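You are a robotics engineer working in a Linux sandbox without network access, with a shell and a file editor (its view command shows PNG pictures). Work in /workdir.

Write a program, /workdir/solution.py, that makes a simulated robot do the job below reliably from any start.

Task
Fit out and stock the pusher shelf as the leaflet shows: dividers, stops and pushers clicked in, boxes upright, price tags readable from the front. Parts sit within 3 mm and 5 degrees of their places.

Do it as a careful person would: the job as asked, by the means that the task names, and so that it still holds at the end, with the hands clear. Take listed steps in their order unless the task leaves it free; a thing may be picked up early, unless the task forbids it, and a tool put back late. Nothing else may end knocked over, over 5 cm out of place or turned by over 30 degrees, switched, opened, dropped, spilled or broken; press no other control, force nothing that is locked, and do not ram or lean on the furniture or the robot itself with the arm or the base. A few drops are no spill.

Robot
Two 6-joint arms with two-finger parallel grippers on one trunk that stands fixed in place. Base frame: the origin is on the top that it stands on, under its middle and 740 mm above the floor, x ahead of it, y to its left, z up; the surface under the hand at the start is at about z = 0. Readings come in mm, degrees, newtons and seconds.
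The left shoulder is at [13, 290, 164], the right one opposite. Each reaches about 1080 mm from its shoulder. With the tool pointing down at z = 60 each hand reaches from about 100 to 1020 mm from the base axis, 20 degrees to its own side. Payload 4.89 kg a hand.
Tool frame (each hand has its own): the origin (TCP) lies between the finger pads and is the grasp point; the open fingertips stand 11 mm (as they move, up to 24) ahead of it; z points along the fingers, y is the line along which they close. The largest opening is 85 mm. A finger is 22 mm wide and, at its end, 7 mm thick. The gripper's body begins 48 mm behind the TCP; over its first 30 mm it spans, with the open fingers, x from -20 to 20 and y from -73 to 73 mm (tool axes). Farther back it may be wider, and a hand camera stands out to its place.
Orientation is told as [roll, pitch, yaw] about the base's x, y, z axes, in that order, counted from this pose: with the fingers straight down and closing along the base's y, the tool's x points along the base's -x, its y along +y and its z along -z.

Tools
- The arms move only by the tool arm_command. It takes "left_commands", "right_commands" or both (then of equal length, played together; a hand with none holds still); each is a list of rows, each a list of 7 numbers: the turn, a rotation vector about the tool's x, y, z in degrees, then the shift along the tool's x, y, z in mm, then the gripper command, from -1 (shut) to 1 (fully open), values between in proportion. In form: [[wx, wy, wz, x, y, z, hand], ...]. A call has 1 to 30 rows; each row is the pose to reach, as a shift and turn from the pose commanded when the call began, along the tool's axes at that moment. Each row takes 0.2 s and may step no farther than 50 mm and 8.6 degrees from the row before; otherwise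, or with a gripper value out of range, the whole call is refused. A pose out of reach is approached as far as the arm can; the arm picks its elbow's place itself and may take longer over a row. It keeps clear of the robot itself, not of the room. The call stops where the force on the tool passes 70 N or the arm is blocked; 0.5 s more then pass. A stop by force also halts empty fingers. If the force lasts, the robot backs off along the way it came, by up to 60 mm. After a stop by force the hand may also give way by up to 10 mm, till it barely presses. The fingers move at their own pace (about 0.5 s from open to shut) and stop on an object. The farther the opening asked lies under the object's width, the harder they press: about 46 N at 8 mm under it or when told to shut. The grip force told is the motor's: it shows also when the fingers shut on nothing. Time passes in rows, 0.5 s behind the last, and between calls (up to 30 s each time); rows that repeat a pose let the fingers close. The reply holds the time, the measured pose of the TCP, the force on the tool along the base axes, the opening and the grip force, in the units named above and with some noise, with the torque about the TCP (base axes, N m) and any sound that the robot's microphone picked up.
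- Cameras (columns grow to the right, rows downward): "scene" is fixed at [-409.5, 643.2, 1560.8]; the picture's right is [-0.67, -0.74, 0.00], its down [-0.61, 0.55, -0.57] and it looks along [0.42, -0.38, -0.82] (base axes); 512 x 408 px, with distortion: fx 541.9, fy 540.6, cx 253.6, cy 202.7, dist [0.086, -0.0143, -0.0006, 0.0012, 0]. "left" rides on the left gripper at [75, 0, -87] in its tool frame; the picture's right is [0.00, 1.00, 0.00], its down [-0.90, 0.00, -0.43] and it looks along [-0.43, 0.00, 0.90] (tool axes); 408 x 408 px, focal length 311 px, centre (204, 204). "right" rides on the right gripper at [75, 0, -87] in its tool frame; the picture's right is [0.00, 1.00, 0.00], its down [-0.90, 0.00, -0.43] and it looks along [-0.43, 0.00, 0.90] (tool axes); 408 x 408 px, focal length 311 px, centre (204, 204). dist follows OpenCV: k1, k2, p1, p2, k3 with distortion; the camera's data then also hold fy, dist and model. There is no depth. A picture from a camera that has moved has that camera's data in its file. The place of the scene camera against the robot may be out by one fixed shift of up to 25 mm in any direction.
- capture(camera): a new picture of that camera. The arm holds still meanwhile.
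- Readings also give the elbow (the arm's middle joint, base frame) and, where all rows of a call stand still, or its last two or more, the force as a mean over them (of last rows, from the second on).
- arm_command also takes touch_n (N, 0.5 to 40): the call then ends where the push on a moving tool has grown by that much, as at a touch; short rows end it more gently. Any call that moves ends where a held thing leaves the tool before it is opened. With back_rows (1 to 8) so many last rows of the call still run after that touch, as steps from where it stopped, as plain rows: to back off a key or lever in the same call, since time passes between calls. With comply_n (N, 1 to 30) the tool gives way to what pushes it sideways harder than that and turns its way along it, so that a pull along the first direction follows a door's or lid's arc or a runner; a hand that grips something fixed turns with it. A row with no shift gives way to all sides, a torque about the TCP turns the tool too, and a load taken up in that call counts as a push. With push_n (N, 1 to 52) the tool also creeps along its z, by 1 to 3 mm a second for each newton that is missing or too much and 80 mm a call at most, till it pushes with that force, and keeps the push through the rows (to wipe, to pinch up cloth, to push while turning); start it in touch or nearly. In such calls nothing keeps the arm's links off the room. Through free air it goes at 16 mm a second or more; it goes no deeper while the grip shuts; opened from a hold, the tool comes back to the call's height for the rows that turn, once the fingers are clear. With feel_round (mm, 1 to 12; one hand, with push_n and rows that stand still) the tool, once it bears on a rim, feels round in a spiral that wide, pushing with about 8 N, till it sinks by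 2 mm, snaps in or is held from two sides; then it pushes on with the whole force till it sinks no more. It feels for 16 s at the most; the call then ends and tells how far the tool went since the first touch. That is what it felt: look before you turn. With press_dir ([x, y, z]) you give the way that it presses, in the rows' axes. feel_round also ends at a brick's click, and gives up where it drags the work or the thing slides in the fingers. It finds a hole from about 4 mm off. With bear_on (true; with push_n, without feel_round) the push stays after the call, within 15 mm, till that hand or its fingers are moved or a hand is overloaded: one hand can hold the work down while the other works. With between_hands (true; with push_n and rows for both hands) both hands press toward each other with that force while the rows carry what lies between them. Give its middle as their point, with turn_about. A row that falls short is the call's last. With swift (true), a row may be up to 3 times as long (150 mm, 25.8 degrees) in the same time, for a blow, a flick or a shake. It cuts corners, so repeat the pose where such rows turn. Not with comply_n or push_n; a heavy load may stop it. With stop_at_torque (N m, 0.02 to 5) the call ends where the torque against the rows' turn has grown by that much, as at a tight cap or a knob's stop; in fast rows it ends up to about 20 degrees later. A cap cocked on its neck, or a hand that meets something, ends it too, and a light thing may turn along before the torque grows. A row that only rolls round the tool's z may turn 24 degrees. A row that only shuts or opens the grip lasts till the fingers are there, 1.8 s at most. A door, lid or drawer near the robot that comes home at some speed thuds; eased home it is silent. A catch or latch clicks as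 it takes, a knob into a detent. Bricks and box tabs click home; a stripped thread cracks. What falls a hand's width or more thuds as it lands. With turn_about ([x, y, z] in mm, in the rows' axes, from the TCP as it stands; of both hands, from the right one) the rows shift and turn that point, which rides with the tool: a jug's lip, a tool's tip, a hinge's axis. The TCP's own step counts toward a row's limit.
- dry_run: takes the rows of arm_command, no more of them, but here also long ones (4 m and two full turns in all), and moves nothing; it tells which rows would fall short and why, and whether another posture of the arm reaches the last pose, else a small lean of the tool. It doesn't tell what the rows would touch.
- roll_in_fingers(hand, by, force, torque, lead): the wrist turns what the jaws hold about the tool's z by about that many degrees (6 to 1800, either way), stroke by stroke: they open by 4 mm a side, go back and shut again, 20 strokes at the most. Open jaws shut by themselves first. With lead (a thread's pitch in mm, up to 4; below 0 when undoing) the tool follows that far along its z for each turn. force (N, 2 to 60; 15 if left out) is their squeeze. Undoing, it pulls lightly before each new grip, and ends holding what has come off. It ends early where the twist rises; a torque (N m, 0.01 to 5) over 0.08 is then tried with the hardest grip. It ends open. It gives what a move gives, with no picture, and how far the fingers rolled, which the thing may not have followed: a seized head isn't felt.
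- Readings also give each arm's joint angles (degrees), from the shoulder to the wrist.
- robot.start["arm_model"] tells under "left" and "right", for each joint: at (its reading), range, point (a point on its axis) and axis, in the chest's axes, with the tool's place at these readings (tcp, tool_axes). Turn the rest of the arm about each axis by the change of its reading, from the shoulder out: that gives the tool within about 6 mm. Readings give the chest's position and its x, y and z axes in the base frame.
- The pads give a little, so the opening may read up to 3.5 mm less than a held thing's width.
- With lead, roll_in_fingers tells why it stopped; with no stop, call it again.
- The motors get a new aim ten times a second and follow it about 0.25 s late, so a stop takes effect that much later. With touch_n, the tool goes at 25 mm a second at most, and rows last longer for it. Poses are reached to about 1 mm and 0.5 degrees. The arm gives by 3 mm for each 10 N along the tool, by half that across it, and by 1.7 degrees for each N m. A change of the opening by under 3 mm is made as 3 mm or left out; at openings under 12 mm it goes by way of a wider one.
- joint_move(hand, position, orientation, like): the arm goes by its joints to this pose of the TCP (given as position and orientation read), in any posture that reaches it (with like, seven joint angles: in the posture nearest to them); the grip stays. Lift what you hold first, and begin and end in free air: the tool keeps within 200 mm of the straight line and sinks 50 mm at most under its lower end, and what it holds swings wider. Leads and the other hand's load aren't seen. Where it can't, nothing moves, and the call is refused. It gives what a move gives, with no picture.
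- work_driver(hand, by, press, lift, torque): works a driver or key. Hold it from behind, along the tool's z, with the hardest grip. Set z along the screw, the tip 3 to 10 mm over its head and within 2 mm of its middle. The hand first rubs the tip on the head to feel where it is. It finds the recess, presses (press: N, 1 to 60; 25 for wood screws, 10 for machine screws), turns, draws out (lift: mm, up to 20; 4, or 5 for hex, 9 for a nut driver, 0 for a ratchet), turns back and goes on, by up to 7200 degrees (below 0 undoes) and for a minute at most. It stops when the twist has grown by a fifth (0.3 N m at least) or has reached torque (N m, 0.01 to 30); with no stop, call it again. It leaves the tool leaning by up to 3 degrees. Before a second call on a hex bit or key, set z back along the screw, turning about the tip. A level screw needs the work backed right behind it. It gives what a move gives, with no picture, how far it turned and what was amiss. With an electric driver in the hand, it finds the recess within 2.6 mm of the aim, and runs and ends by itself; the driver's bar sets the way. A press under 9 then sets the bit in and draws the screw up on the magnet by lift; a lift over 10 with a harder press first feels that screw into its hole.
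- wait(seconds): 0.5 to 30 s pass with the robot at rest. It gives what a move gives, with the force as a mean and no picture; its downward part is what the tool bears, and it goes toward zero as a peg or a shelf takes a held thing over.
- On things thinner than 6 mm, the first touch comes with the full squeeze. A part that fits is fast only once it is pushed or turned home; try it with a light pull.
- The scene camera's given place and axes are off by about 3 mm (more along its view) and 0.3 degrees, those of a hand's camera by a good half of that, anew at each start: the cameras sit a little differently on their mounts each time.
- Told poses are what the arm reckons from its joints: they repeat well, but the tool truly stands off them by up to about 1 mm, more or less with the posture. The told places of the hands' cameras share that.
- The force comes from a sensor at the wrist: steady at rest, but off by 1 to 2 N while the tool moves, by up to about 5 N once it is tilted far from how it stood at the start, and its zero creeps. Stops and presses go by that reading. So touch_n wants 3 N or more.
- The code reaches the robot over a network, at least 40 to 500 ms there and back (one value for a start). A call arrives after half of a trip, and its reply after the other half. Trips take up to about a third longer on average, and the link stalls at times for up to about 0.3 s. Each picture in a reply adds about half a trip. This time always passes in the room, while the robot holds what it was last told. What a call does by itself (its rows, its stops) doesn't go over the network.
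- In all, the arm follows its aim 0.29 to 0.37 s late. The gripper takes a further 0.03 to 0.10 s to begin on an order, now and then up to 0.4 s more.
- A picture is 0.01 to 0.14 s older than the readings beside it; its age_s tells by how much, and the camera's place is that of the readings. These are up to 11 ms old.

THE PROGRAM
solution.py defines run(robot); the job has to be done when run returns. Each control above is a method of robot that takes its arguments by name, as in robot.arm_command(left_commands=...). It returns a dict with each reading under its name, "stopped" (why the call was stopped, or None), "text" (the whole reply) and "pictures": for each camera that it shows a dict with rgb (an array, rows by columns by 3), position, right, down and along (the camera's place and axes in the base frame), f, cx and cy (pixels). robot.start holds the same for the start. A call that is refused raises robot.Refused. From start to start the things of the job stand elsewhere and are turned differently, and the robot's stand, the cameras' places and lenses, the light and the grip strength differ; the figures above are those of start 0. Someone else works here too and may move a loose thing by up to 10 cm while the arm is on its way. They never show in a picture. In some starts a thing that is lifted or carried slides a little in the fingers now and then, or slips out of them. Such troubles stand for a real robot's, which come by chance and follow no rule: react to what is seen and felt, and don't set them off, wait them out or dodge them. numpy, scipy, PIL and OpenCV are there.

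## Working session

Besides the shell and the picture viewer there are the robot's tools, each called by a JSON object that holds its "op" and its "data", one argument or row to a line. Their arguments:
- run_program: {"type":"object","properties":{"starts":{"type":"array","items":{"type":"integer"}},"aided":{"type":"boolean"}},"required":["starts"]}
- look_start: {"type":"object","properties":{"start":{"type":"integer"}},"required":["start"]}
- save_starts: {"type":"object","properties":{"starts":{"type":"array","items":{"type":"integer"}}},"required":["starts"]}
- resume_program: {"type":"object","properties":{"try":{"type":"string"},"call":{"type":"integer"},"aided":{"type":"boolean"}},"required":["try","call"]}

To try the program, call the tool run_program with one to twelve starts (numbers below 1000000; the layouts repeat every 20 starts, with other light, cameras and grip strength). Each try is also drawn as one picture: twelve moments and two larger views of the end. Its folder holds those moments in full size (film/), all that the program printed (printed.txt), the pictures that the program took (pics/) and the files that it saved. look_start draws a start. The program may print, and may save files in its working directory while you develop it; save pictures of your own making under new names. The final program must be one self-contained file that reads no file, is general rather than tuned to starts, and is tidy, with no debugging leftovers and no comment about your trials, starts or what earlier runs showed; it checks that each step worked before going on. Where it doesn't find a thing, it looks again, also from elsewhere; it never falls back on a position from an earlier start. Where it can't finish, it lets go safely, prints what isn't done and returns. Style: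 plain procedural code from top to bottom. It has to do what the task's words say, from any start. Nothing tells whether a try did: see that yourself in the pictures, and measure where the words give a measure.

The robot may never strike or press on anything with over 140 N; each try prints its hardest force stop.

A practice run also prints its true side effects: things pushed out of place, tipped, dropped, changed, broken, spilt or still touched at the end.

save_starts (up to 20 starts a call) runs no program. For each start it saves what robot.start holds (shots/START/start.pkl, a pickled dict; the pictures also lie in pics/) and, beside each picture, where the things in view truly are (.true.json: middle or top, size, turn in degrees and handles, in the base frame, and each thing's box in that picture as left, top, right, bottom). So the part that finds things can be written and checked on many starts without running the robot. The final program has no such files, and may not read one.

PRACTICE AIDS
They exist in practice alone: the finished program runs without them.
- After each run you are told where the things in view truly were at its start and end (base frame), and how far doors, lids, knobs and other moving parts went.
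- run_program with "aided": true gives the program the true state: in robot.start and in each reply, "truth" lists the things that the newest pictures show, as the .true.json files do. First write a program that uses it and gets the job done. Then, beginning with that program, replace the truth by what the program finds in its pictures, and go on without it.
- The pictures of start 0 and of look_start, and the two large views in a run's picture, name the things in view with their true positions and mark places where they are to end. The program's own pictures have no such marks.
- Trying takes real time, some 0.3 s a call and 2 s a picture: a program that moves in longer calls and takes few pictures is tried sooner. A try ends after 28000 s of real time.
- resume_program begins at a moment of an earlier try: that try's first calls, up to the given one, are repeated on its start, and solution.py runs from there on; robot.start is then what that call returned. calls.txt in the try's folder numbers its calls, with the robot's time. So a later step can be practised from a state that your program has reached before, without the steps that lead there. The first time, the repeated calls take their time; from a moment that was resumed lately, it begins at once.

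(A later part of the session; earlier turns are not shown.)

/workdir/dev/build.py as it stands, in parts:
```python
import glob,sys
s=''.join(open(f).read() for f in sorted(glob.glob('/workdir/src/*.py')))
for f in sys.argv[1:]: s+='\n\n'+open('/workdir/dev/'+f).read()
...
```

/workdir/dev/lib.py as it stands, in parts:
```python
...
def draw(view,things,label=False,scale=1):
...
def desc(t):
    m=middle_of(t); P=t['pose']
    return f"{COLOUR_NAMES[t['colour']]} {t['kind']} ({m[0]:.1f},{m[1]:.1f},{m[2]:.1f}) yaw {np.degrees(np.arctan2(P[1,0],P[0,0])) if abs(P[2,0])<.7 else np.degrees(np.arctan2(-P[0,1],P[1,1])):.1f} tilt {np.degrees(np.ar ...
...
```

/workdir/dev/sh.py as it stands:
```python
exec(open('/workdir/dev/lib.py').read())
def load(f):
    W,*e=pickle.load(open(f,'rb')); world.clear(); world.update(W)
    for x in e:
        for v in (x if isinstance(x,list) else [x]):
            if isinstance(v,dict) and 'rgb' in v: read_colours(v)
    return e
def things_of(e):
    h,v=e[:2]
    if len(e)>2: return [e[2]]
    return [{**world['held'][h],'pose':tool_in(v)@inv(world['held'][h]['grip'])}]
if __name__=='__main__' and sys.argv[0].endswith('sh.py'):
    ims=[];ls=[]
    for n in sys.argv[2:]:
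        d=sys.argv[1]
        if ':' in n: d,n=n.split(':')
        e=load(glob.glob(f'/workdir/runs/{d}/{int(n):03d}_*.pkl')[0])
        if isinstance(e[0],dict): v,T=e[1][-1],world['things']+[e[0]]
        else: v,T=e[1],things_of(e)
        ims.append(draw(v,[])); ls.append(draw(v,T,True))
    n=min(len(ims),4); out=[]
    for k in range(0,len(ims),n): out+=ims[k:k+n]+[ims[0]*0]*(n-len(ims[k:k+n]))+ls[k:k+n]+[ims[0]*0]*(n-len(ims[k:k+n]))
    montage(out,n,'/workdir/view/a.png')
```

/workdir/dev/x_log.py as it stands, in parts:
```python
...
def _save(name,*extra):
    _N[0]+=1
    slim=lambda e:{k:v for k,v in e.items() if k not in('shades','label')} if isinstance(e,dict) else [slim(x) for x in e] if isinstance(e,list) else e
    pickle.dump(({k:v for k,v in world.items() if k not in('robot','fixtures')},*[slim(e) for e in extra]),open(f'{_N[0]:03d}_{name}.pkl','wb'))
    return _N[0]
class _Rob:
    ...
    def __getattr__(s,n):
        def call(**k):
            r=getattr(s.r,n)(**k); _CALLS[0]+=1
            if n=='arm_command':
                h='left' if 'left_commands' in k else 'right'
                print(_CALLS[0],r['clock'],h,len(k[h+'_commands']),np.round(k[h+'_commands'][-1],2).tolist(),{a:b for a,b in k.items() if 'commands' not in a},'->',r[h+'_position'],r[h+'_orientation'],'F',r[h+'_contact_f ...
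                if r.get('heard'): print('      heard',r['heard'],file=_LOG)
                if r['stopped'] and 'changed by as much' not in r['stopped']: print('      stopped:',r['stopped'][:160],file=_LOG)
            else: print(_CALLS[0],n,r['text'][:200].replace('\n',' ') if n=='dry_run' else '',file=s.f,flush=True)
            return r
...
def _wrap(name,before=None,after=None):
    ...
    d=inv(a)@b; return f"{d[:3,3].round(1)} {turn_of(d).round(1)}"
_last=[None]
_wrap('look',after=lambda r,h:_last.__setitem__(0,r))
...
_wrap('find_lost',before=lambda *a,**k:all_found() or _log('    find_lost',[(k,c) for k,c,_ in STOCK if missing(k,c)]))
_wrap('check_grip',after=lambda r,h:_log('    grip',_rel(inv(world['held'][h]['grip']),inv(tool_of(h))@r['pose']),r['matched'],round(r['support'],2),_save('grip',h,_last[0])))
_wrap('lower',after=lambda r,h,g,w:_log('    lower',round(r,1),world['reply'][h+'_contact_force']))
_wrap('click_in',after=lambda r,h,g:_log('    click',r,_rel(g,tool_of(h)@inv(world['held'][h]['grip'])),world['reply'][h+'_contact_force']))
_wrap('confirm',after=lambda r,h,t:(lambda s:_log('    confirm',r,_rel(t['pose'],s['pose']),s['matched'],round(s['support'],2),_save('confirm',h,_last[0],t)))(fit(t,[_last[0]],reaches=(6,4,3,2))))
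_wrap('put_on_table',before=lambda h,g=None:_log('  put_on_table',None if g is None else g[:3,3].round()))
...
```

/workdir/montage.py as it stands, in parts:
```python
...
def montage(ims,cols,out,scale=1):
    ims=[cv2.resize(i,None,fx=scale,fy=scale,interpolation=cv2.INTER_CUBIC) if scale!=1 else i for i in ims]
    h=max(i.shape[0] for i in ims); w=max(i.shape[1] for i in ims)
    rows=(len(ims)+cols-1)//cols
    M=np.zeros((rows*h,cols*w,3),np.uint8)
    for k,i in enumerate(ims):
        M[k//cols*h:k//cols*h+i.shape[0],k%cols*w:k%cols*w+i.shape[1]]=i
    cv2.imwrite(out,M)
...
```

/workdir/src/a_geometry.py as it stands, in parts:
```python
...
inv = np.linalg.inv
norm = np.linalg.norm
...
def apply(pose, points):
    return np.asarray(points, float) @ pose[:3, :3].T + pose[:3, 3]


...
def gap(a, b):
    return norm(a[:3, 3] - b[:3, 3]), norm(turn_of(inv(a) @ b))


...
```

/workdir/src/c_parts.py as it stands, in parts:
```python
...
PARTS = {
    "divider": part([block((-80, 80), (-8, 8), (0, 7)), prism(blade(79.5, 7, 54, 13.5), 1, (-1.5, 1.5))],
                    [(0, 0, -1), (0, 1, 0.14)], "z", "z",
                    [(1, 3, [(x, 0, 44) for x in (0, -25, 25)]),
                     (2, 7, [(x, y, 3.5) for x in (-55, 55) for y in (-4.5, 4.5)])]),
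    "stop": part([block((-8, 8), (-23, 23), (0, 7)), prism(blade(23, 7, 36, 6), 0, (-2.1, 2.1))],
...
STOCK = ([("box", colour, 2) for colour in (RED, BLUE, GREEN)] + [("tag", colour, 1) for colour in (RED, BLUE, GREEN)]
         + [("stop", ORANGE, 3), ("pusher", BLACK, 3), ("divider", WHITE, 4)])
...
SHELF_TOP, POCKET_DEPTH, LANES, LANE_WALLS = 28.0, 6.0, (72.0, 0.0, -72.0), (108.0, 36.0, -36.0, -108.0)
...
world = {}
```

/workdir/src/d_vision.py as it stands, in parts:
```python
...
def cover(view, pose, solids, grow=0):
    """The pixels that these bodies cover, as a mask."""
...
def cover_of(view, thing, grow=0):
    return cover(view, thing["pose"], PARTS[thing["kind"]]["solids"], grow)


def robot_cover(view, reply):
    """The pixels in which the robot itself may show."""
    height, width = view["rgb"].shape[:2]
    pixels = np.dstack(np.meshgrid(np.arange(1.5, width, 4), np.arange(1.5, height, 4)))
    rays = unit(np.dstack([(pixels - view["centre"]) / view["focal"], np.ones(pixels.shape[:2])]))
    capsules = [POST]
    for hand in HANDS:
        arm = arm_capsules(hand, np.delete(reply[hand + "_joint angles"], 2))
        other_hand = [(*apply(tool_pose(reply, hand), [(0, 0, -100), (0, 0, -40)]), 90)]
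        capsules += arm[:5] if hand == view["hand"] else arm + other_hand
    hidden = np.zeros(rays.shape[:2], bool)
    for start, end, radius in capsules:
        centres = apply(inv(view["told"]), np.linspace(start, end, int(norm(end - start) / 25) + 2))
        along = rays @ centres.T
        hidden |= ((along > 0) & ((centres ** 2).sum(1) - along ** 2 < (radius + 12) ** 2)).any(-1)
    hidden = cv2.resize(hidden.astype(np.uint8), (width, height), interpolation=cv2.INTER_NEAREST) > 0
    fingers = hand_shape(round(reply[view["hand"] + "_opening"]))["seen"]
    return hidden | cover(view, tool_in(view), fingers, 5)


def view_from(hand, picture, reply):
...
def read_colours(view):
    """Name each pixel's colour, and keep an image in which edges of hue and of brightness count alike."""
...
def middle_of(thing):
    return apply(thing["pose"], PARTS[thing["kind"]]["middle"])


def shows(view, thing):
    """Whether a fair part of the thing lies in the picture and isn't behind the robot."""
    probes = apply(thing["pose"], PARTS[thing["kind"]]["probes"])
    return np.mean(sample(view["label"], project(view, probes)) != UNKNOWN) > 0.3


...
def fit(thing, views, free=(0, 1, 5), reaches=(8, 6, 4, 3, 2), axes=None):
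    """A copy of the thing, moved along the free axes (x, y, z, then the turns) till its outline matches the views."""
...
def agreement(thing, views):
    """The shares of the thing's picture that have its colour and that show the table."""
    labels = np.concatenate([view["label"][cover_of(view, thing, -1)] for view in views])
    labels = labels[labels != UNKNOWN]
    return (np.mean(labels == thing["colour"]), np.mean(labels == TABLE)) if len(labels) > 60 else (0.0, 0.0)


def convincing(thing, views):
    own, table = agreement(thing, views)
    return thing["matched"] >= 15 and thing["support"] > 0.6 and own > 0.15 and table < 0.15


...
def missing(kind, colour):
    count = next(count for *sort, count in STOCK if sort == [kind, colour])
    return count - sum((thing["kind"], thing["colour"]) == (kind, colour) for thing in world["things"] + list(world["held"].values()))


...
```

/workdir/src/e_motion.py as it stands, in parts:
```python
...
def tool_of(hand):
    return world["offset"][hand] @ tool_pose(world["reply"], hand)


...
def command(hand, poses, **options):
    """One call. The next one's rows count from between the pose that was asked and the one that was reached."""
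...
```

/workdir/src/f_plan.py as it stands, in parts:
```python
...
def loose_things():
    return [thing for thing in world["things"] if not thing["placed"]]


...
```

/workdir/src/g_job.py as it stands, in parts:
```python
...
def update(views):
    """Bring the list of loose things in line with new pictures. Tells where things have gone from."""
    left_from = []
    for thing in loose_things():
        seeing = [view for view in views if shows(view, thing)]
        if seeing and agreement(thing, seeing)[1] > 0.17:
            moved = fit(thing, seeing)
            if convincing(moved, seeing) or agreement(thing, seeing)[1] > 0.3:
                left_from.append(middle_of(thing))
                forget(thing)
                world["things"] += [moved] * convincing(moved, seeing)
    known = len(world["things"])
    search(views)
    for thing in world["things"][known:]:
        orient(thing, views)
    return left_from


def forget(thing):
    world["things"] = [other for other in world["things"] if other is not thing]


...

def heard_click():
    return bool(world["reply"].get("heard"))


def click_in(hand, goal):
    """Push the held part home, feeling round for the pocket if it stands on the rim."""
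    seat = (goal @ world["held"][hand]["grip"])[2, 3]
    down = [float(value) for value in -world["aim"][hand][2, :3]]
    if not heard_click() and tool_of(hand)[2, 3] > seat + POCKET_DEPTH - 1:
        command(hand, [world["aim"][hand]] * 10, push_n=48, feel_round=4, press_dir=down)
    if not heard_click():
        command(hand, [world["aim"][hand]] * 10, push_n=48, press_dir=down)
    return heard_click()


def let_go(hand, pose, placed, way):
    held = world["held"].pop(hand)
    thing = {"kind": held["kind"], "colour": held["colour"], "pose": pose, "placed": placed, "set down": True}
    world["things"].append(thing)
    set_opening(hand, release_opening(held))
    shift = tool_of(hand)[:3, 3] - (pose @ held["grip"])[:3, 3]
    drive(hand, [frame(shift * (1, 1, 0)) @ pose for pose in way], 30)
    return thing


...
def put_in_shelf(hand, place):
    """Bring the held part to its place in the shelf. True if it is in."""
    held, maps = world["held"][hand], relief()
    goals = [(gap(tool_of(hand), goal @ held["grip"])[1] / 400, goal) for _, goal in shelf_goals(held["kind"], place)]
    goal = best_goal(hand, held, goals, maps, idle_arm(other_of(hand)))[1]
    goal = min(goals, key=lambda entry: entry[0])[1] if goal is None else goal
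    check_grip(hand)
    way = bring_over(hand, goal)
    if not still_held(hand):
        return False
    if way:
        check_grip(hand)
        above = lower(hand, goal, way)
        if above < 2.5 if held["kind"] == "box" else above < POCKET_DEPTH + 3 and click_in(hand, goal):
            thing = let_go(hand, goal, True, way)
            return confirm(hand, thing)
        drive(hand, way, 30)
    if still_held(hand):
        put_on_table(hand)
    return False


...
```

```bash
cd /workdir && cut -c1-170 runs/014_start7/log.txt | head -90; grep -n -i "hand_over" -B8 -A8 runs/014_start19/log.txt | cut -c1-150 | head -40
```

```text
[115s c77] survey 19 [4, 7, 6] [323.25 -97.9   28.  ] 0.01 [322.5 -98.4  28. ]
[115s c77] FILL divider white (26, -108.0, -6.0) real 201
[136s c79]   take left>shelf white divider (228.0,153.8,27.0) yaw 124.8 tilt 0 n825 s0.93 w3 open15 tilt 0->0 tip[ 0.  0. 24.] way1 cost 0.8
[136s c80]     track True white divider (228.0,153.6,27.0) yaw 124.9 tilt 0 n132 s0.99
[138s c82]     track True white divider (227.8,153.5,27.0) yaw 124.9 tilt 0 n274 s0.98
[148s c88]   take -> True 2.7 31.0
[148s c89]     grip [-0.2 -0.4 -2.3] [-0.1  0.6  0. ] 54 0.92 2
[160s c94]     grip [-0.9 -0.1 30.9] [-0.   2.1  0.1] 21 0.5 3
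[165s c97]     lower 1.4 [-0.7, 0.2, 1.0]
      heard snap
[168s c98]     click True [-0.2  0.6 -0.9] [0.2 0.2 0.1] [-8.2, 13.0, 46.3]
[173s c102]     confirm True [-0.  -1.2 -0. ] [ 0.   0.  -1.7] 10 0.07 4
[173s c102] FILL divider white (26, -36.0, -6.0) real 288
[184s c105]   take left>shelf white divider (389.4,159.5,27.0) yaw 92.2 tilt 0 n398 s0.94 w3 open15 tilt 0->0 tip[ 0.  0. 24.] way1 cost 0.8
[184s c106]     track True white divider (389.0,159.3,27.0) yaw 92.3 tilt 0 n133 s1.00
[186s c108]     track True white divider (388.8,159.4,27.0) yaw 92.3 tilt 0 n275 s0.98
[195s c114]   take -> True 2.7 31.6
[195s c115]     grip [-0.2 -0.5 -0.6] [-0.   0.4  0. ] 50 0.88 5
[206s c119]     grip [-1.9 -0.6 28. ] [0.  2.3 0.1] 9 0.2 6
[210s c122]     lower 3.5 [-0.7, 0.2, -0.1]
      heard snap
[213s c123]     click True [ 0.2  0.7 -1.1] [ 0.2  0.1 -0.3] [-12.3, 9.1, 45.9]
[218s c127]     confirm True [-0.  -1.8  0. ] [ 0.  0. -2.] 13 0.09 7
[218s c127] FILL divider white (26, 36.0, -6.0) real 363
[223s c129]   take left>shelf white divider (125.8,33.9,27.0) yaw -78.1 tilt 0 n670 s0.90 w3 open15 tilt 15->15 tip[-21.1   0.   29.5] way1 cost 3.4
[223s c130]     track True white divider (125.9,33.8,27.0) yaw -78.1 tilt 0 n139 s0.97
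[225s c132]     track True white divider (125.8,33.7,27.0) yaw -78.1 tilt 0 n285 s0.98
[237s c138]   take -> True 2.7 31.7
[237s c139]     grip [ 0.4  0.3 -1.5] [ 0.1 -0.7 -0. ] 52 0.98 8
[241s c142]     grip [-7.   0.5 -0.1] [ 0.  14.8 -0.1] 6 0.11 9
[245s c145]     lower 1.5 [-1.4, 0.0, 1.7]
      heard snap
[248s c146]     click True [ 0.4 -0.7 -0.4] [-0.1 -0.6  0.1] [-8.4, 11.9, 47.0]
[253s c150]     confirm True [-2.1  0.1  0. ] [0.  0.  0.3] 100 0.68 10
[253s c150] FILL divider white (26, 108.0, -6.0) real 418
[259s c152]   take left>hand white divider (331.9,138.9,5.2) yaw 96.0 tilt 98 n668 s0.94 w7 open19 tilt 8->45 tip[-55.   -3.5   3.5] way1 cost 4.7
[259s c153]     track True white divider (331.5,138.8,5.2) yaw 96.0 tilt 98 n147 s0.97
[261s c155]     track True white divider (331.3,138.7,5.2) yaw 96.0 tilt 98 n278 s0.93
[271s c161]   take -> True 5.5 35.5
[271s c162]     grip [ 0.2 -0.3 -0.3] [-0.1  0.  -0. ] 0 0.0 11
[275s c165]     grip [ 0.1 -0.3 -0.6] [-0.1  0.1  0. ] 0 0.0 12
[302s c178]   hand_over right
[302s c179]     grip [-0.6  0.5 -1.7] [-0.1  0.4  0.1] 53 0.96 13
[305s c182]     grip [-1.3  0.  31.8] [ 0.   2.5 -0. ] 23 0.52 14
[310s c185]     lower 2.9 [-1.6, 0.5, 0.1]
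      heard snap
[313s c186]     click True [-0.1 -0.2 -2.4] [-0.   0.4  0. ] [-11.5, -9.5, 45.5]
[318s c190]     confirm True [ 0.  -0.2 -0. ] [ 0.   0.  -0.1] 30 0.22 15
[318s c190] FILL tag red (-91, 72.0, -6.0) real 527
[327s c193]   take right>table red tag (182.0,-493.7,8.0) yaw -9.7 tilt 0 n209 s0.98 w52 open64 tilt 30->30 tip[-2.3  0.   7.1] way1 cost 5.4
[327s c194]     track True red tag (182.8,-493.1,8.0) yaw -9.7 tilt 0 n64 s1.00
[329s c196]     track True red tag (182.8,-493.1,8.0) yaw -9.6 tilt 0 n128 s1.00
[338s c202]   take -> True 51.9 32.7
[338s c202]   put_on_table [ 120. -120.    0.]
[347s c207]     lower -0.1 [-2.4, 0.5, 4.3]
[352s c211]   take right>shelf red tag (120.0,-120.0,8.0) yaw 30.0 tilt 0 nNone s0.00 w52 open64 tilt 0->0 tip[0.  0.  8.5] way1 cost 1.4
[352s c212]     track True red tag (119.6,-119.2,8.0) yaw 30.1 tilt 0 n64 s1.00
[354s c214]     track True red tag (119.8,-119.4,8.0) yaw 30.0 tilt 0 n128 s1.00
[364s c220]   take -> True 51.9 33.4
[364s c221]     grip [ 0.5  0.2 -1.2] [-0.   3.1 -0. ] 37 1.0 16
[366s c224]     grip [ 0.5  0.  -0.7] [0.  2.6 0.1] 38 1.0 17
[371s c227]     lower -0.0 [-0.6, -0.3, 2.8]
[374s c228]     click False [ 1.   0.6 -2.5] [-0.1 -0.3 -0.1] [-5.5, -5.3, 48.8]
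[376s c229]   put_on_table None
[389s c235]     lower -1.4 [-0.7, 0.8, -0.6]
[393s c239]   take right>shelf red tag (120.0,-120.0,8.0) yaw 180.0 tilt 0 nNone s0.00 w52 open64 tilt 0->0 tip[0.  0.  8.5] way1 cost 1.4
[393s c240]     track True red tag (119.5,-119.9,8.0) yaw -180.0 tilt 0 n64 s1.00
[395s c242]     track True red tag (119.5,-120.0,8.0) yaw -180.0 tilt 0 n128 s1.00
[405s c248]   take -> True 51.9 33.8
[405s c249]     grip [ 0.7  0.1 -1.3] [-0.  -0.7  0. ] 23 1.0 18
[413s c253]     grip [-0.6 -0.  -1.1] [0.  2.7 0.1] 38 1.0 19
[418s c256]     lower 0.4 [-0.7, 0.6, 1.3]
[421s c257]     click False [ 1.1  0.5 -2.7] [-0.1 -0.2  0. ] [-5.0, -5.9, 46.5]
[422s c258]   put_on_table None
[435s c264]     lower -2.1 [-0.7, 1.0, 0.0]
[446s c269]   take right>shelf red tag (120.0,-120.0,8.0) yaw 180.0 tilt 0 nNone s0.00 w52 open64 tilt 0->0 tip[0.  0.  8.5] way1 cost 1.4
[446s c270]     track True red tag (121.2,-120.0,8.0) yaw -179.7 tilt 0 n64 s1.00
[448s c272]     track True red tag (121.1,-120.0,8.0) yaw -179.9 tilt 0 n128 s1.00
[458s c278]   take -> True 51.9 33.3
[458s c279]     grip [-0.7  0.  -1.2] [-0.  -2.2 -0. ] 38 1.0 20
[467s c283]     grip [-1.   0.  -1.1] [ 0.  -2.3 -0.1] 28 1.0 21
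[471s c286]     lower -0.1 [-0.9, 0.4, 3.3]
[474s c287]     click False [ 0.7  0.7 -2.8] [-0.1 -0.1 -0.1] [-3.8, -5.5, 43.5]
[476s c288]   put_on_table None
[489s c294]     lower -1.8 [-0.3, 0.6, -0.3]
[496s c298]   take right>shelf red tag (120.0,-120.0,8.0) yaw 180.0 tilt 0 nNone s0.00 w30 open42 tilt 0->0 tip[ 0.  -0.   8.5] way1 cost 1.5
[496s c299]     track True red tag (120.4,-119.8,8.0) yaw -179.8 tilt 0 n64 s1.00
[498s c301]     track True red tag (120.3,-119.7,8.0) yaw -179.7 tilt 0 n128 s1.00
[508s c307]   take -> True 30.0 32.0
[508s c308]     grip [ 0.5 -0.2 -1.2] [ 0.3  0.1 -0. ] 34 1.0 22
23-[212s c123]     confirm True [-0.   0.2 -0. ] [ 0.   0.  -0.1] 57 0.42 7
24-[212s c123] FILL divider white (26, 36.0, -6.0) real 324
25-[219s c125]   take left>hand white divider (334.4,213.4,5.2) yaw -76.6 tilt 98 n624 s0.81 w7 open19 tilt 8->45 tip[-55.   -3.5   3.5] way1 cost 4.7
26-[219s c126]     track True white divider (334.6,212.8,5.2) yaw -76.8 tilt 98 n146 s0.97
27-[222s c128]     track True white divider (334.5,212.7,5.2) yaw -76.8 tilt 98 n280 s0.94
28-[232s c134]   take -> True 5.5 47.5
29-[232s c135]     grip [-0.6  0.2  0.8] [ 0.1 -0.   0. ] 0 0.0 8
30-[243s c139]     grip [-0.6 -0.5 -0.6] [-0.1  0.1  0. ] 0 0.0 9
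31:[274s c152]   hand_over right
32-[274s c153]     grip [-0.   0.4  0.7] [-0.1 -0.4 -0. ] 54 1.0 10
33-[278s c156]     grip [-5.1 -0.4 18.7] [-0.1 13.1 -0. ] 7 0.13 11
34-[283s c159]     lower 3.6 [-0.6, -0.8, 0.0]
35-      heard snap
36-[286s c160]     click True [0.4 0.1 0.2] [ 0.  -0.1  0. ] [-14.6, -9.4, 47.8]
37-[291s c164]     confirm True [ 0.  -0.3  0. ] [0. 0. 0.] 40 0.29 12
38-[291s c164] FILL divider white (26, 108.0, -6.0) real 449
39-[302s c168]   take left>hand white divider (240.6,200.0,5.2) yaw -84.0 tilt 98 n843 s0.90 w7 open19 tilt 8->45 tip[-55.   -3.5   3.5] way1 cost 5.0
40-[302s c169]     track True white divider (240.9,199.8,5.2) yaw -84.1 tilt 98 n146 s0.97
41-[304s c171]     track True white divider (240.7,199.6,5.2) yaw -84.0 tilt 98 n276 s0.93
42-[315s c177]   take -> True 5.5 46.4
43-[315s c178]     grip [-0.6 -0.1  0.5] [ 0.3 -0.1  0.1] 0 0.0 13
44-[326s c182]     grip [-0.1  0.3 -0.2] [-0.1  0.  -0. ] 0 0.0 14
45:[355s c195]   hand_over right
46-[355s c196]     grip [-0.7  0.5  0.9] [-0.1 -0.2  0.1] 50 0.98 15
47-[359s c199]     grip [-3.8 -0.1 27.4] [-0.1  2.6 -0. ] 27 0.53 16
48-[364s c202]     lower 0.9 [0.1, -0.1, 0.0]
49-      heard snap
50-[367s c203]     click True [ 0.4  0.2 -0.4] [-0.  -0.  -0.1] [-12.9, -10.8, 47.2]
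51-[373s c207]     confirm True [-0.  -0.2  0. ] [ 0.   0.  -0.1] 43 0.31 17
52-[373s c207] FILL tag red (-91, 72.0, -6.0) real 580
53-[381s c210]   take right>shelf red tag (347.3,-345.2,8.0) yaw 1.5 tilt 0 n158 s0.87 w52 open64 tilt 0->0 tip[0.  0.  8.5] way1 cost 1.6
```

```bash
cd /workdir && for s in 0 1 3; do grep -v "^ *File\|^    [a-z~^]\|^ *[~^]" runs/014_start$s/log.txt | tail -6 | cut -c1-150; done; cat > /tmp/c.py <<'E'
import sys; sys.argv=['x']
exec(open('/workdir/dev/sh.py').read())
ims=[];ls=[]
for s in (0,1,3):
    d=f'/workdir/runs/014_start{s}'
    load(glob.glob(d+'/*crash.pkl')[0])
    f=sorted(glob.glob(d+'/pics/*.png'),key=lambda f:int(os.path.basename(f).split('_')[0]))[-1]; hand='left' if 'left' in f else 'right'
    j=json.load(open(f[:-4]+'.json')); print(f,list(j))
    pic={**j,'rgb':cv2.imread(f)[...,::-1].copy()}
    v=view_from(hand,world['reply']['pictures'][hand],world['reply']); read_colours(v)
    print([(desc(t),np.round(agreement(t,[v]),2)) for t in loose_things() if shows(v,t) and agreement(t,[v])[1]>.1], [(k,c) for k,c,_ in STOCK if missing(k,c)])
    ims.append(draw(v,[])); ls.append(draw(v,world['things'],True))
montage(ims+ls,3,'/workdir/view/a.png')
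E
python3 /tmp/c.py
```

```text
[183s c125]   take left>shelf white divider (303.2,219.8,27.0) yaw 86.2 tilt 0 n588 s0.90 w3 open15 tilt 0->0 tip[ 0.  0. 24.] way1 cost 0.8
[183s c126]     track True white divider (302.7,219.3,27.0) yaw 86.0 tilt 0 n130 s0.98
[185s c128] Traceback (most recent call last):
TypeError: can't multiply sequence by non-int of type 'numpy.bool'

[185s c128] END real 310 cpu 27
[224s c146] FILL divider white (26, 108.0, -6.0) real 377
[229s c148]   take left>shelf white divider (292.6,193.9,27.0) yaw 81.6 tilt 0 n707 s0.91 w3 open15 tilt 0->0 tip[ 0.  0. 24.] way1 cost 0.8
[229s c149] Traceback (most recent call last):
TypeError: can't multiply sequence by non-int of type 'numpy.bool'

[229s c149] END real 383 cpu 28
[369s c261]   take -> False 85.0 0.0
[372s c263]   take left>shelf red tag (278.4,209.6,8.0) yaw 27.1 tilt 0 n64 s1.00 w52 open64 tilt 0->0 tip[0.  0.  8.5] way1 cost 1.4
[372s c264] Traceback (most recent call last):
TypeError: can't multiply sequence by non-int of type 'numpy.bool'

[372s c264] END real 615 cpu 34
/workdir/runs/014_start0/pics/152_left.png ['position', 'right', 'down', 'along', 'f', 'cx', 'cy', 'age_s']Traceback (most recent call last):
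  File "/tmp/c.py", line 10, in <module>
    v=view_from(hand,world['reply']['pictures'][hand],world['reply']); read_colours(v)
                     ~~~~~~~~~~~~~~~~~~~~~~~~~~^^^^^^
KeyError: 'left'
```

View /workdir/view/a.png

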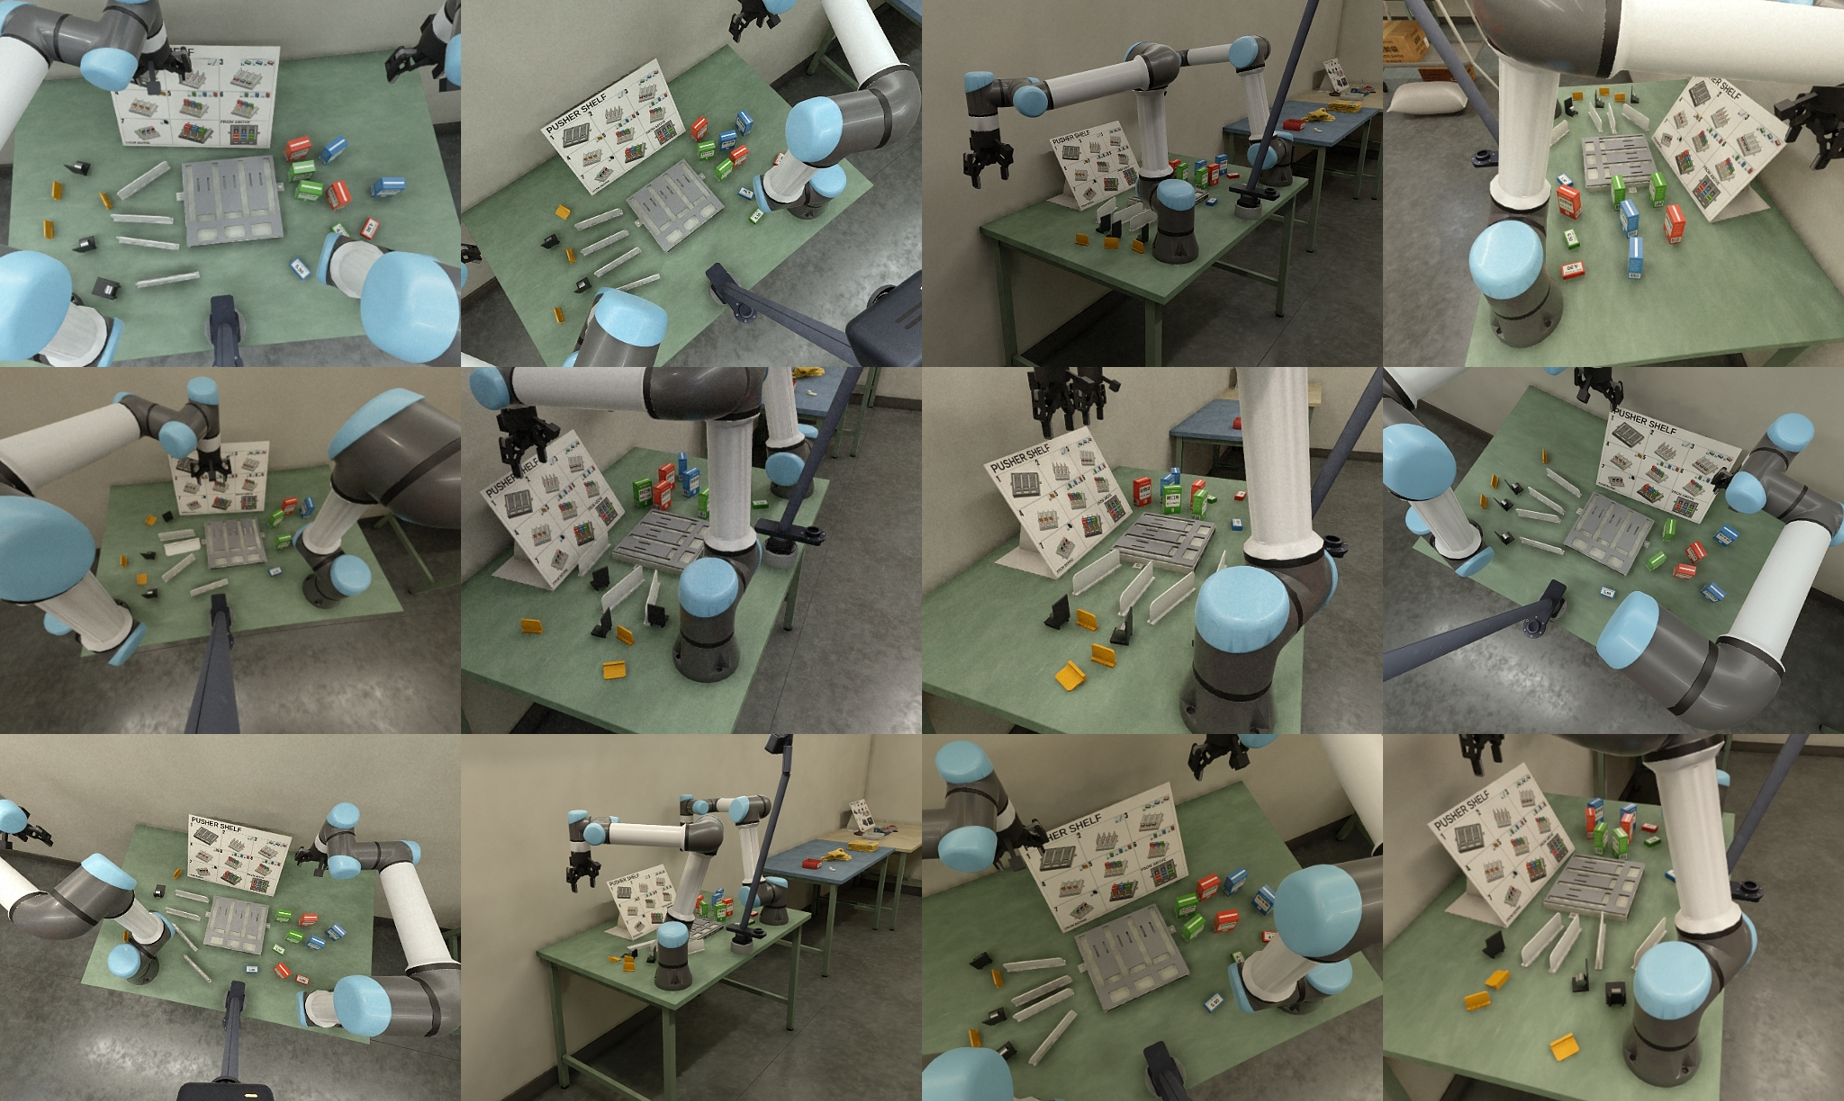

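```bash
cd /workdir && sed -i "s/world\['reply'\]\['pictures'\]\[hand\]/pic/" /tmp/c.py && python3 /tmp/c.py; tail -12 runs/014_start3/log.txt | head -1; grep -n "FILL tag" -A22 runs/014_start3/log.txt | cut -c1-150
```

```text
/workdir/runs/014_start0/pics/152_left.png ['position', 'right', 'down', 'along', 'f', 'cx', 'cy', 'age_s']
[('black pusher (299.1,337.2,33.0) yaw 0.3 tilt 0 n284 s0.89', array([0.58, 0.2 ]))] [('pusher', 3)]
/workdir/runs/014_start1/pics/176_left.png ['position', 'right', 'down', 'along', 'f', 'cx', 'cy', 'age_s']
[('black pusher (241.7,342.3,33.0) yaw 10.9 tilt 0 n408 s0.98', array([0.65, 0.14]))] [('pusher', 3)]
/workdir/runs/014_start3/pics/301_left.png ['position', 'right', 'down', 'along', 'f', 'cx', 'cy', 'age_s']
[] [('pusher', 3)]
    if not track(thing, views):
46:[237s c170] FILL tag red (-91, 72.0, -6.0) real 395
47-[245s c173]   take left>shelf red tag (221.7,-452.5,8.0) yaw 23.5 tilt 0 n224 s0.94 w52 open64 tilt 8->8 tip[-0.1  0.  10. ] way1 cost 4.4
48-[245s c174]     track True red tag (219.4,-451.4,8.0) yaw 23.3 tilt 0 n64 s1.00
49-[247s c176]     track True red tag (219.5,-451.9,8.0) yaw 23.4 tilt 0 n128 s1.00
50-[255s c182]   take -> True 51.9 50.4
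51-[255s c183]     grip [ 1.3 -0.6  1.6] [-0.  -5.6  0.1] 25 1.0 14
52-[259s c186]     grip [-2.2 -0.2 -2.6] [0.1 2.5 0.1] 24 0.92 15
53-[263s c189]     lower 4.3 [0.2, 0.2, -0.1]
54-[265s c190]     click False [ 0.9  0.2 -1.7] [ 0.   0.2 -0. ] [-7.7, 5.6, 43.4]
55-[267s c191]   put_on_table None
56-[273s c196]     lower -1.7 [-0.1, -0.4, 0.2]
57-[284s c201]   take left>shelf red tag (340.0,220.0,8.0) yaw 30.0 tilt 0 nNone s0.00 w52 open64 tilt 0->0 tip[0.  0.  8.5] way1 cost 1.4
58-[284s c202]     track True red tag (339.8,218.8,8.0) yaw 30.3 tilt 0 n64 s1.00
59-[286s c204]     track True red tag (340.0,219.0,8.0) yaw 30.4 tilt 0 n128 s1.00
60-[294s c210]   take -> True 51.9 49.9
61-[294s c211]     grip [ 1.  -0.2 -6.5] [0.1 1.5 0. ] 36 0.9 16
62-[297s c214]     grip [ 0.9 -0.1 -5.5] [-0.   3.7  0.1] 33 0.85 17
63-[301s c217]     lower 5.0 [-0.2, 0.1, 1.1]
64-      stopped: stopped in row 10 (left hand): it sank and bears again, or is held from two sides; the commanded pose is now the measured one
65-[313s c219]     click False [ 0.3  0.7 -1.9] [-0.  -0.3 -0.7] [-6.7, 10.2, 47.9]
66-[314s c220]   put_on_table None
67-[321s c225]     lower -1.4 [0.8, -0.3, 0.1]
68-[332s c230]   take left>shelf red tag (340.0,220.0,8.0) yaw 30.0 tilt 0 nNone s0.00 w52 open64 tilt 0->0 tip[0.  0.  8.5] way1 cost 1.4
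```

View /workdir/view/a.png

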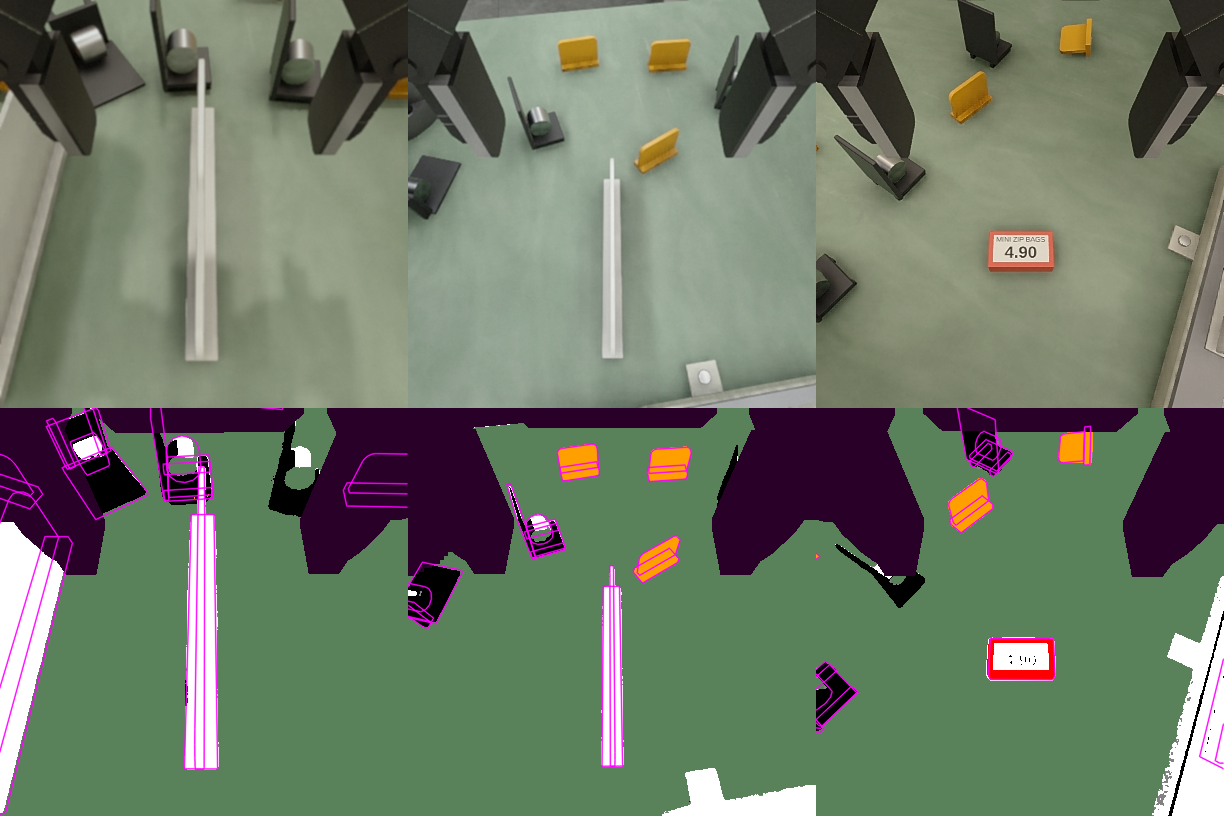

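```bash
cd /workdir && sed -n 68,82p runs/014_start3/log.txt | cut -c1-150; python3 dev/sh.py 014_start3 14 15 16 17 && cp view/a.png view/b.png
```

```text
[332s c230]   take left>shelf red tag (340.0,220.0,8.0) yaw 30.0 tilt 0 nNone s0.00 w52 open64 tilt 0->0 tip[0.  0.  8.5] way1 cost 1.4
[332s c231]     track True red tag (339.8,220.0,8.0) yaw 30.5 tilt 0 n64 s1.00
[334s c233]     track True red tag (339.9,219.6,8.0) yaw 30.5 tilt 0 n128 s1.00
[342s c239]   take -> True 51.9 48.4
[342s c240]     grip [-1.6 -0.3 -2.3] [0. 1. 0.] 35 0.95 18
[344s c243]     grip [-1.1 -0.6 -2.3] [-0.   1.6  0.1] 28 0.93 19
[349s c246]     lower 0.1 [-0.8, 0.2, 0.0]
[351s c247]     click False [ 0.6  0.3 -1.9] [-0.  -0.2 -0.2] [-10.4, 13.4, 51.8]
[353s c248]   put_on_table None
[359s c253]     lower 0.3 [0.2, 0.0, 0.3]
[366s c257]   take left>shelf red tag (340.0,220.0,8.0) yaw 30.0 tilt 0 nNone s0.00 w30 open42 tilt 0->0 tip[ 0.  -0.   8.5] way1 cost 1.5
[366s c258]     track True red tag (340.5,219.7,8.0) yaw 30.0 tilt 0 n64 s1.00
[367s c260]     track False red tag (340.5,219.7,8.0) yaw 30.0 tilt 0 n64 s1.00 20
[369s c261]   take -> False 85.0 0.0
[372s c263]   take left>shelf red tag (278.4,209.6,8.0) yaw 27.1 tilt 0 n64 s1.00 w52 open64 tilt 0->0 tip[0.  0.  8.5] way1 cost 1.4
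```

View /workdir/view/b.png

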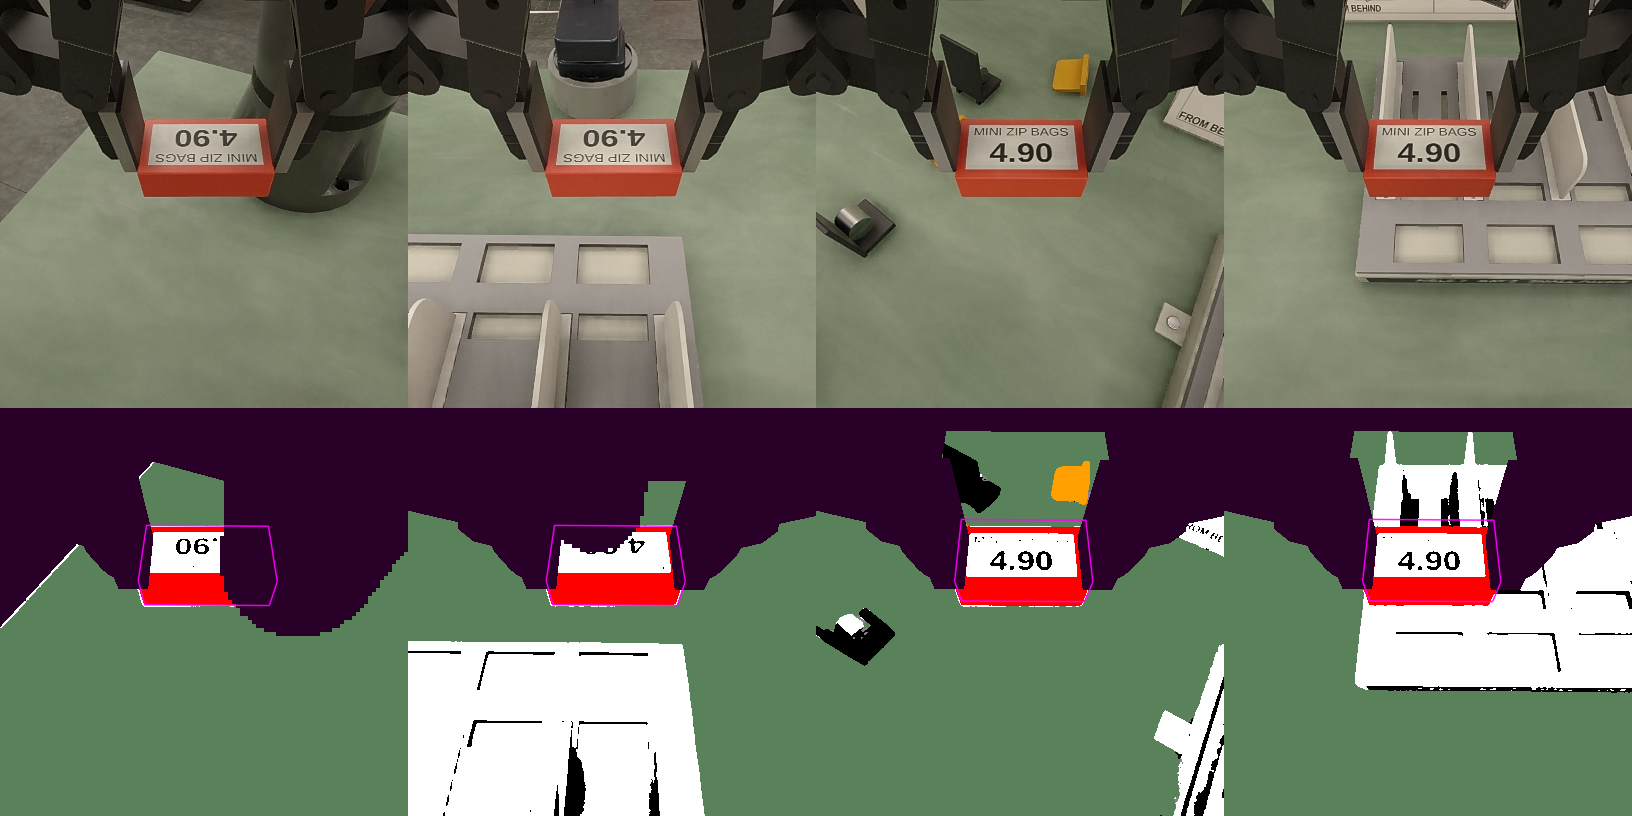

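```bash
cd /workdir && cat > dev/ed.py <<'E'
A,B,C,D,E,F,G=['/workdir/src/'+x for x in 'a_geometry.py b_shapes.py c_parts.py d_vision.py e_motion.py f_plan.py g_job.py'.split()]
L='/workdir/dev/x_log.py'
def sub(f,a,b,n=1):
    s=open(f).read(); assert a in s,(f,a); open(f,'w').write(s.replace(a,b) if n==0 else s.replace(a,b,n))
def span(f,a,b,new):
    s=open(f).read(); i=s.index(a); j=s.index(b,i) if b else len(s); open(f,'w').write(s[:i]+new+s[j:])
E
python3 - <<'E'
exec(open('/workdir/dev/ed.py').read())
span(G,'    for thing in loose_things():\n        seeing','    known = len','''    for thing in loose_things():
        seeing = [view for view in views if shows(view, thing)]
        bare = agreement(thing, seeing)[1] if seeing else 0
        if bare > 0.17:
            moved = fit(thing, seeing)
            if convincing(moved, seeing):
                left_from += [middle_of(thing)] * int(gap(thing["pose"], moved["pose"])[0] > 5)
                thing.update(moved)
            elif bare > 0.3:
                left_from.append(middle_of(thing))
                forget(thing)
''')
sub(D,'''    labels = np.concatenate([view["label"][cover_of(view, thing, -1)] for view in views])
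''','''    shiny = PARTS["pusher"]["solids"][-1:] if thing["kind"] == "pusher" else []
    labels = np.concatenate([view["label"][cover_of(view, thing, -1) & ~cover(view, thing["pose"], shiny)] for view in views])
''')
sub(D,'''    for start, end, radius in capsules:
        centres''','''    for start, end, radius in capsules if view["hand"] not in world["held"] else ():
        centres''')
span(G,'def heard_click','def let_go','''def heard_click():
    return "snap" in str(world["reply"].get("heard"))


def push_home(hand, goal, force):
    """Push the held part into its pocket, feeling round for it if the part may stand on the rim."""
    seat = (goal @ world["held"][hand]["grip"])[2, 3]
    down = [float(value) for value in -world["aim"][hand][2, :3]]
    if not heard_click() and tool_of(hand)[2, 3] > seat + POCKET_DEPTH - 2:
        command(hand, [world["aim"][hand]] * 10, push_n=force, feel_round=4, press_dir=down)
    if not heard_click():
        command(hand, [world["aim"][hand]] * 10, push_n=force, press_dir=down)
    return heard_click()


''')
sub(G,'''        if above < 2.5 if held["kind"] == "box" else above < POCKET_DEPTH + 3 and click_in(hand, goal):
''','''        if held["kind"] == "tag" and 2 < above < 16:
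            push_home(hand, goal, 12)
        if above < 16 and (held["kind"] in ("tag", "box") or push_home(hand, goal, 48)):
''')
sub(L,"_wrap('click_in',after=lambda r,h,g:","_wrap('push_home',after=lambda r,h,g,f:")
sub(L,"r['matched'],round(r['support'],2),_save('grip',h,_last[0])))","r['matched'],round(r['support'],2),_save('grip',h,_last[0]),_true(r,h)))")
sub(L,"_save('confirm',h,_last[0],t)))","_save('confirm',h,_last[0],t),_true(t)))")
sub(L,"_last=[None]","""_last=[None]; _truth=[None]
def _true(t,h=None):
    T=_truth[0]; T=T.get('things') if isinstance(T,dict) else T
    if not T: return ''
    pose=t['pose'] if h is None else tool_of(h)@inv(world['held'][h]['grip']); m=apply(pose,PARTS[t['kind']]['middle'])
    n=min(T,key=lambda e:norm(np.array(e['centre'])-m)); d=(np.array(n['centre'])-m)@pose[:3,:3]
    return f"TRUE {d.round(0)} yaw {(n['yaw']+90-np.degrees(np.arctan2(pose[1,0],pose[0,0]))+90)%180-90:.0f} tilt {n['tilt']}/{np.degrees(np.arccos(np.clip(pose[2,2],-1,1))):.0f}"
""")
sub(L,"_CALLS[0]+=1\n","_CALLS[0]+=1\n            if n=='capture': _truth[0]=r.get('truth')\n")
E
python3 dev/build.py x_log.py
```

```text
1650 lines
```

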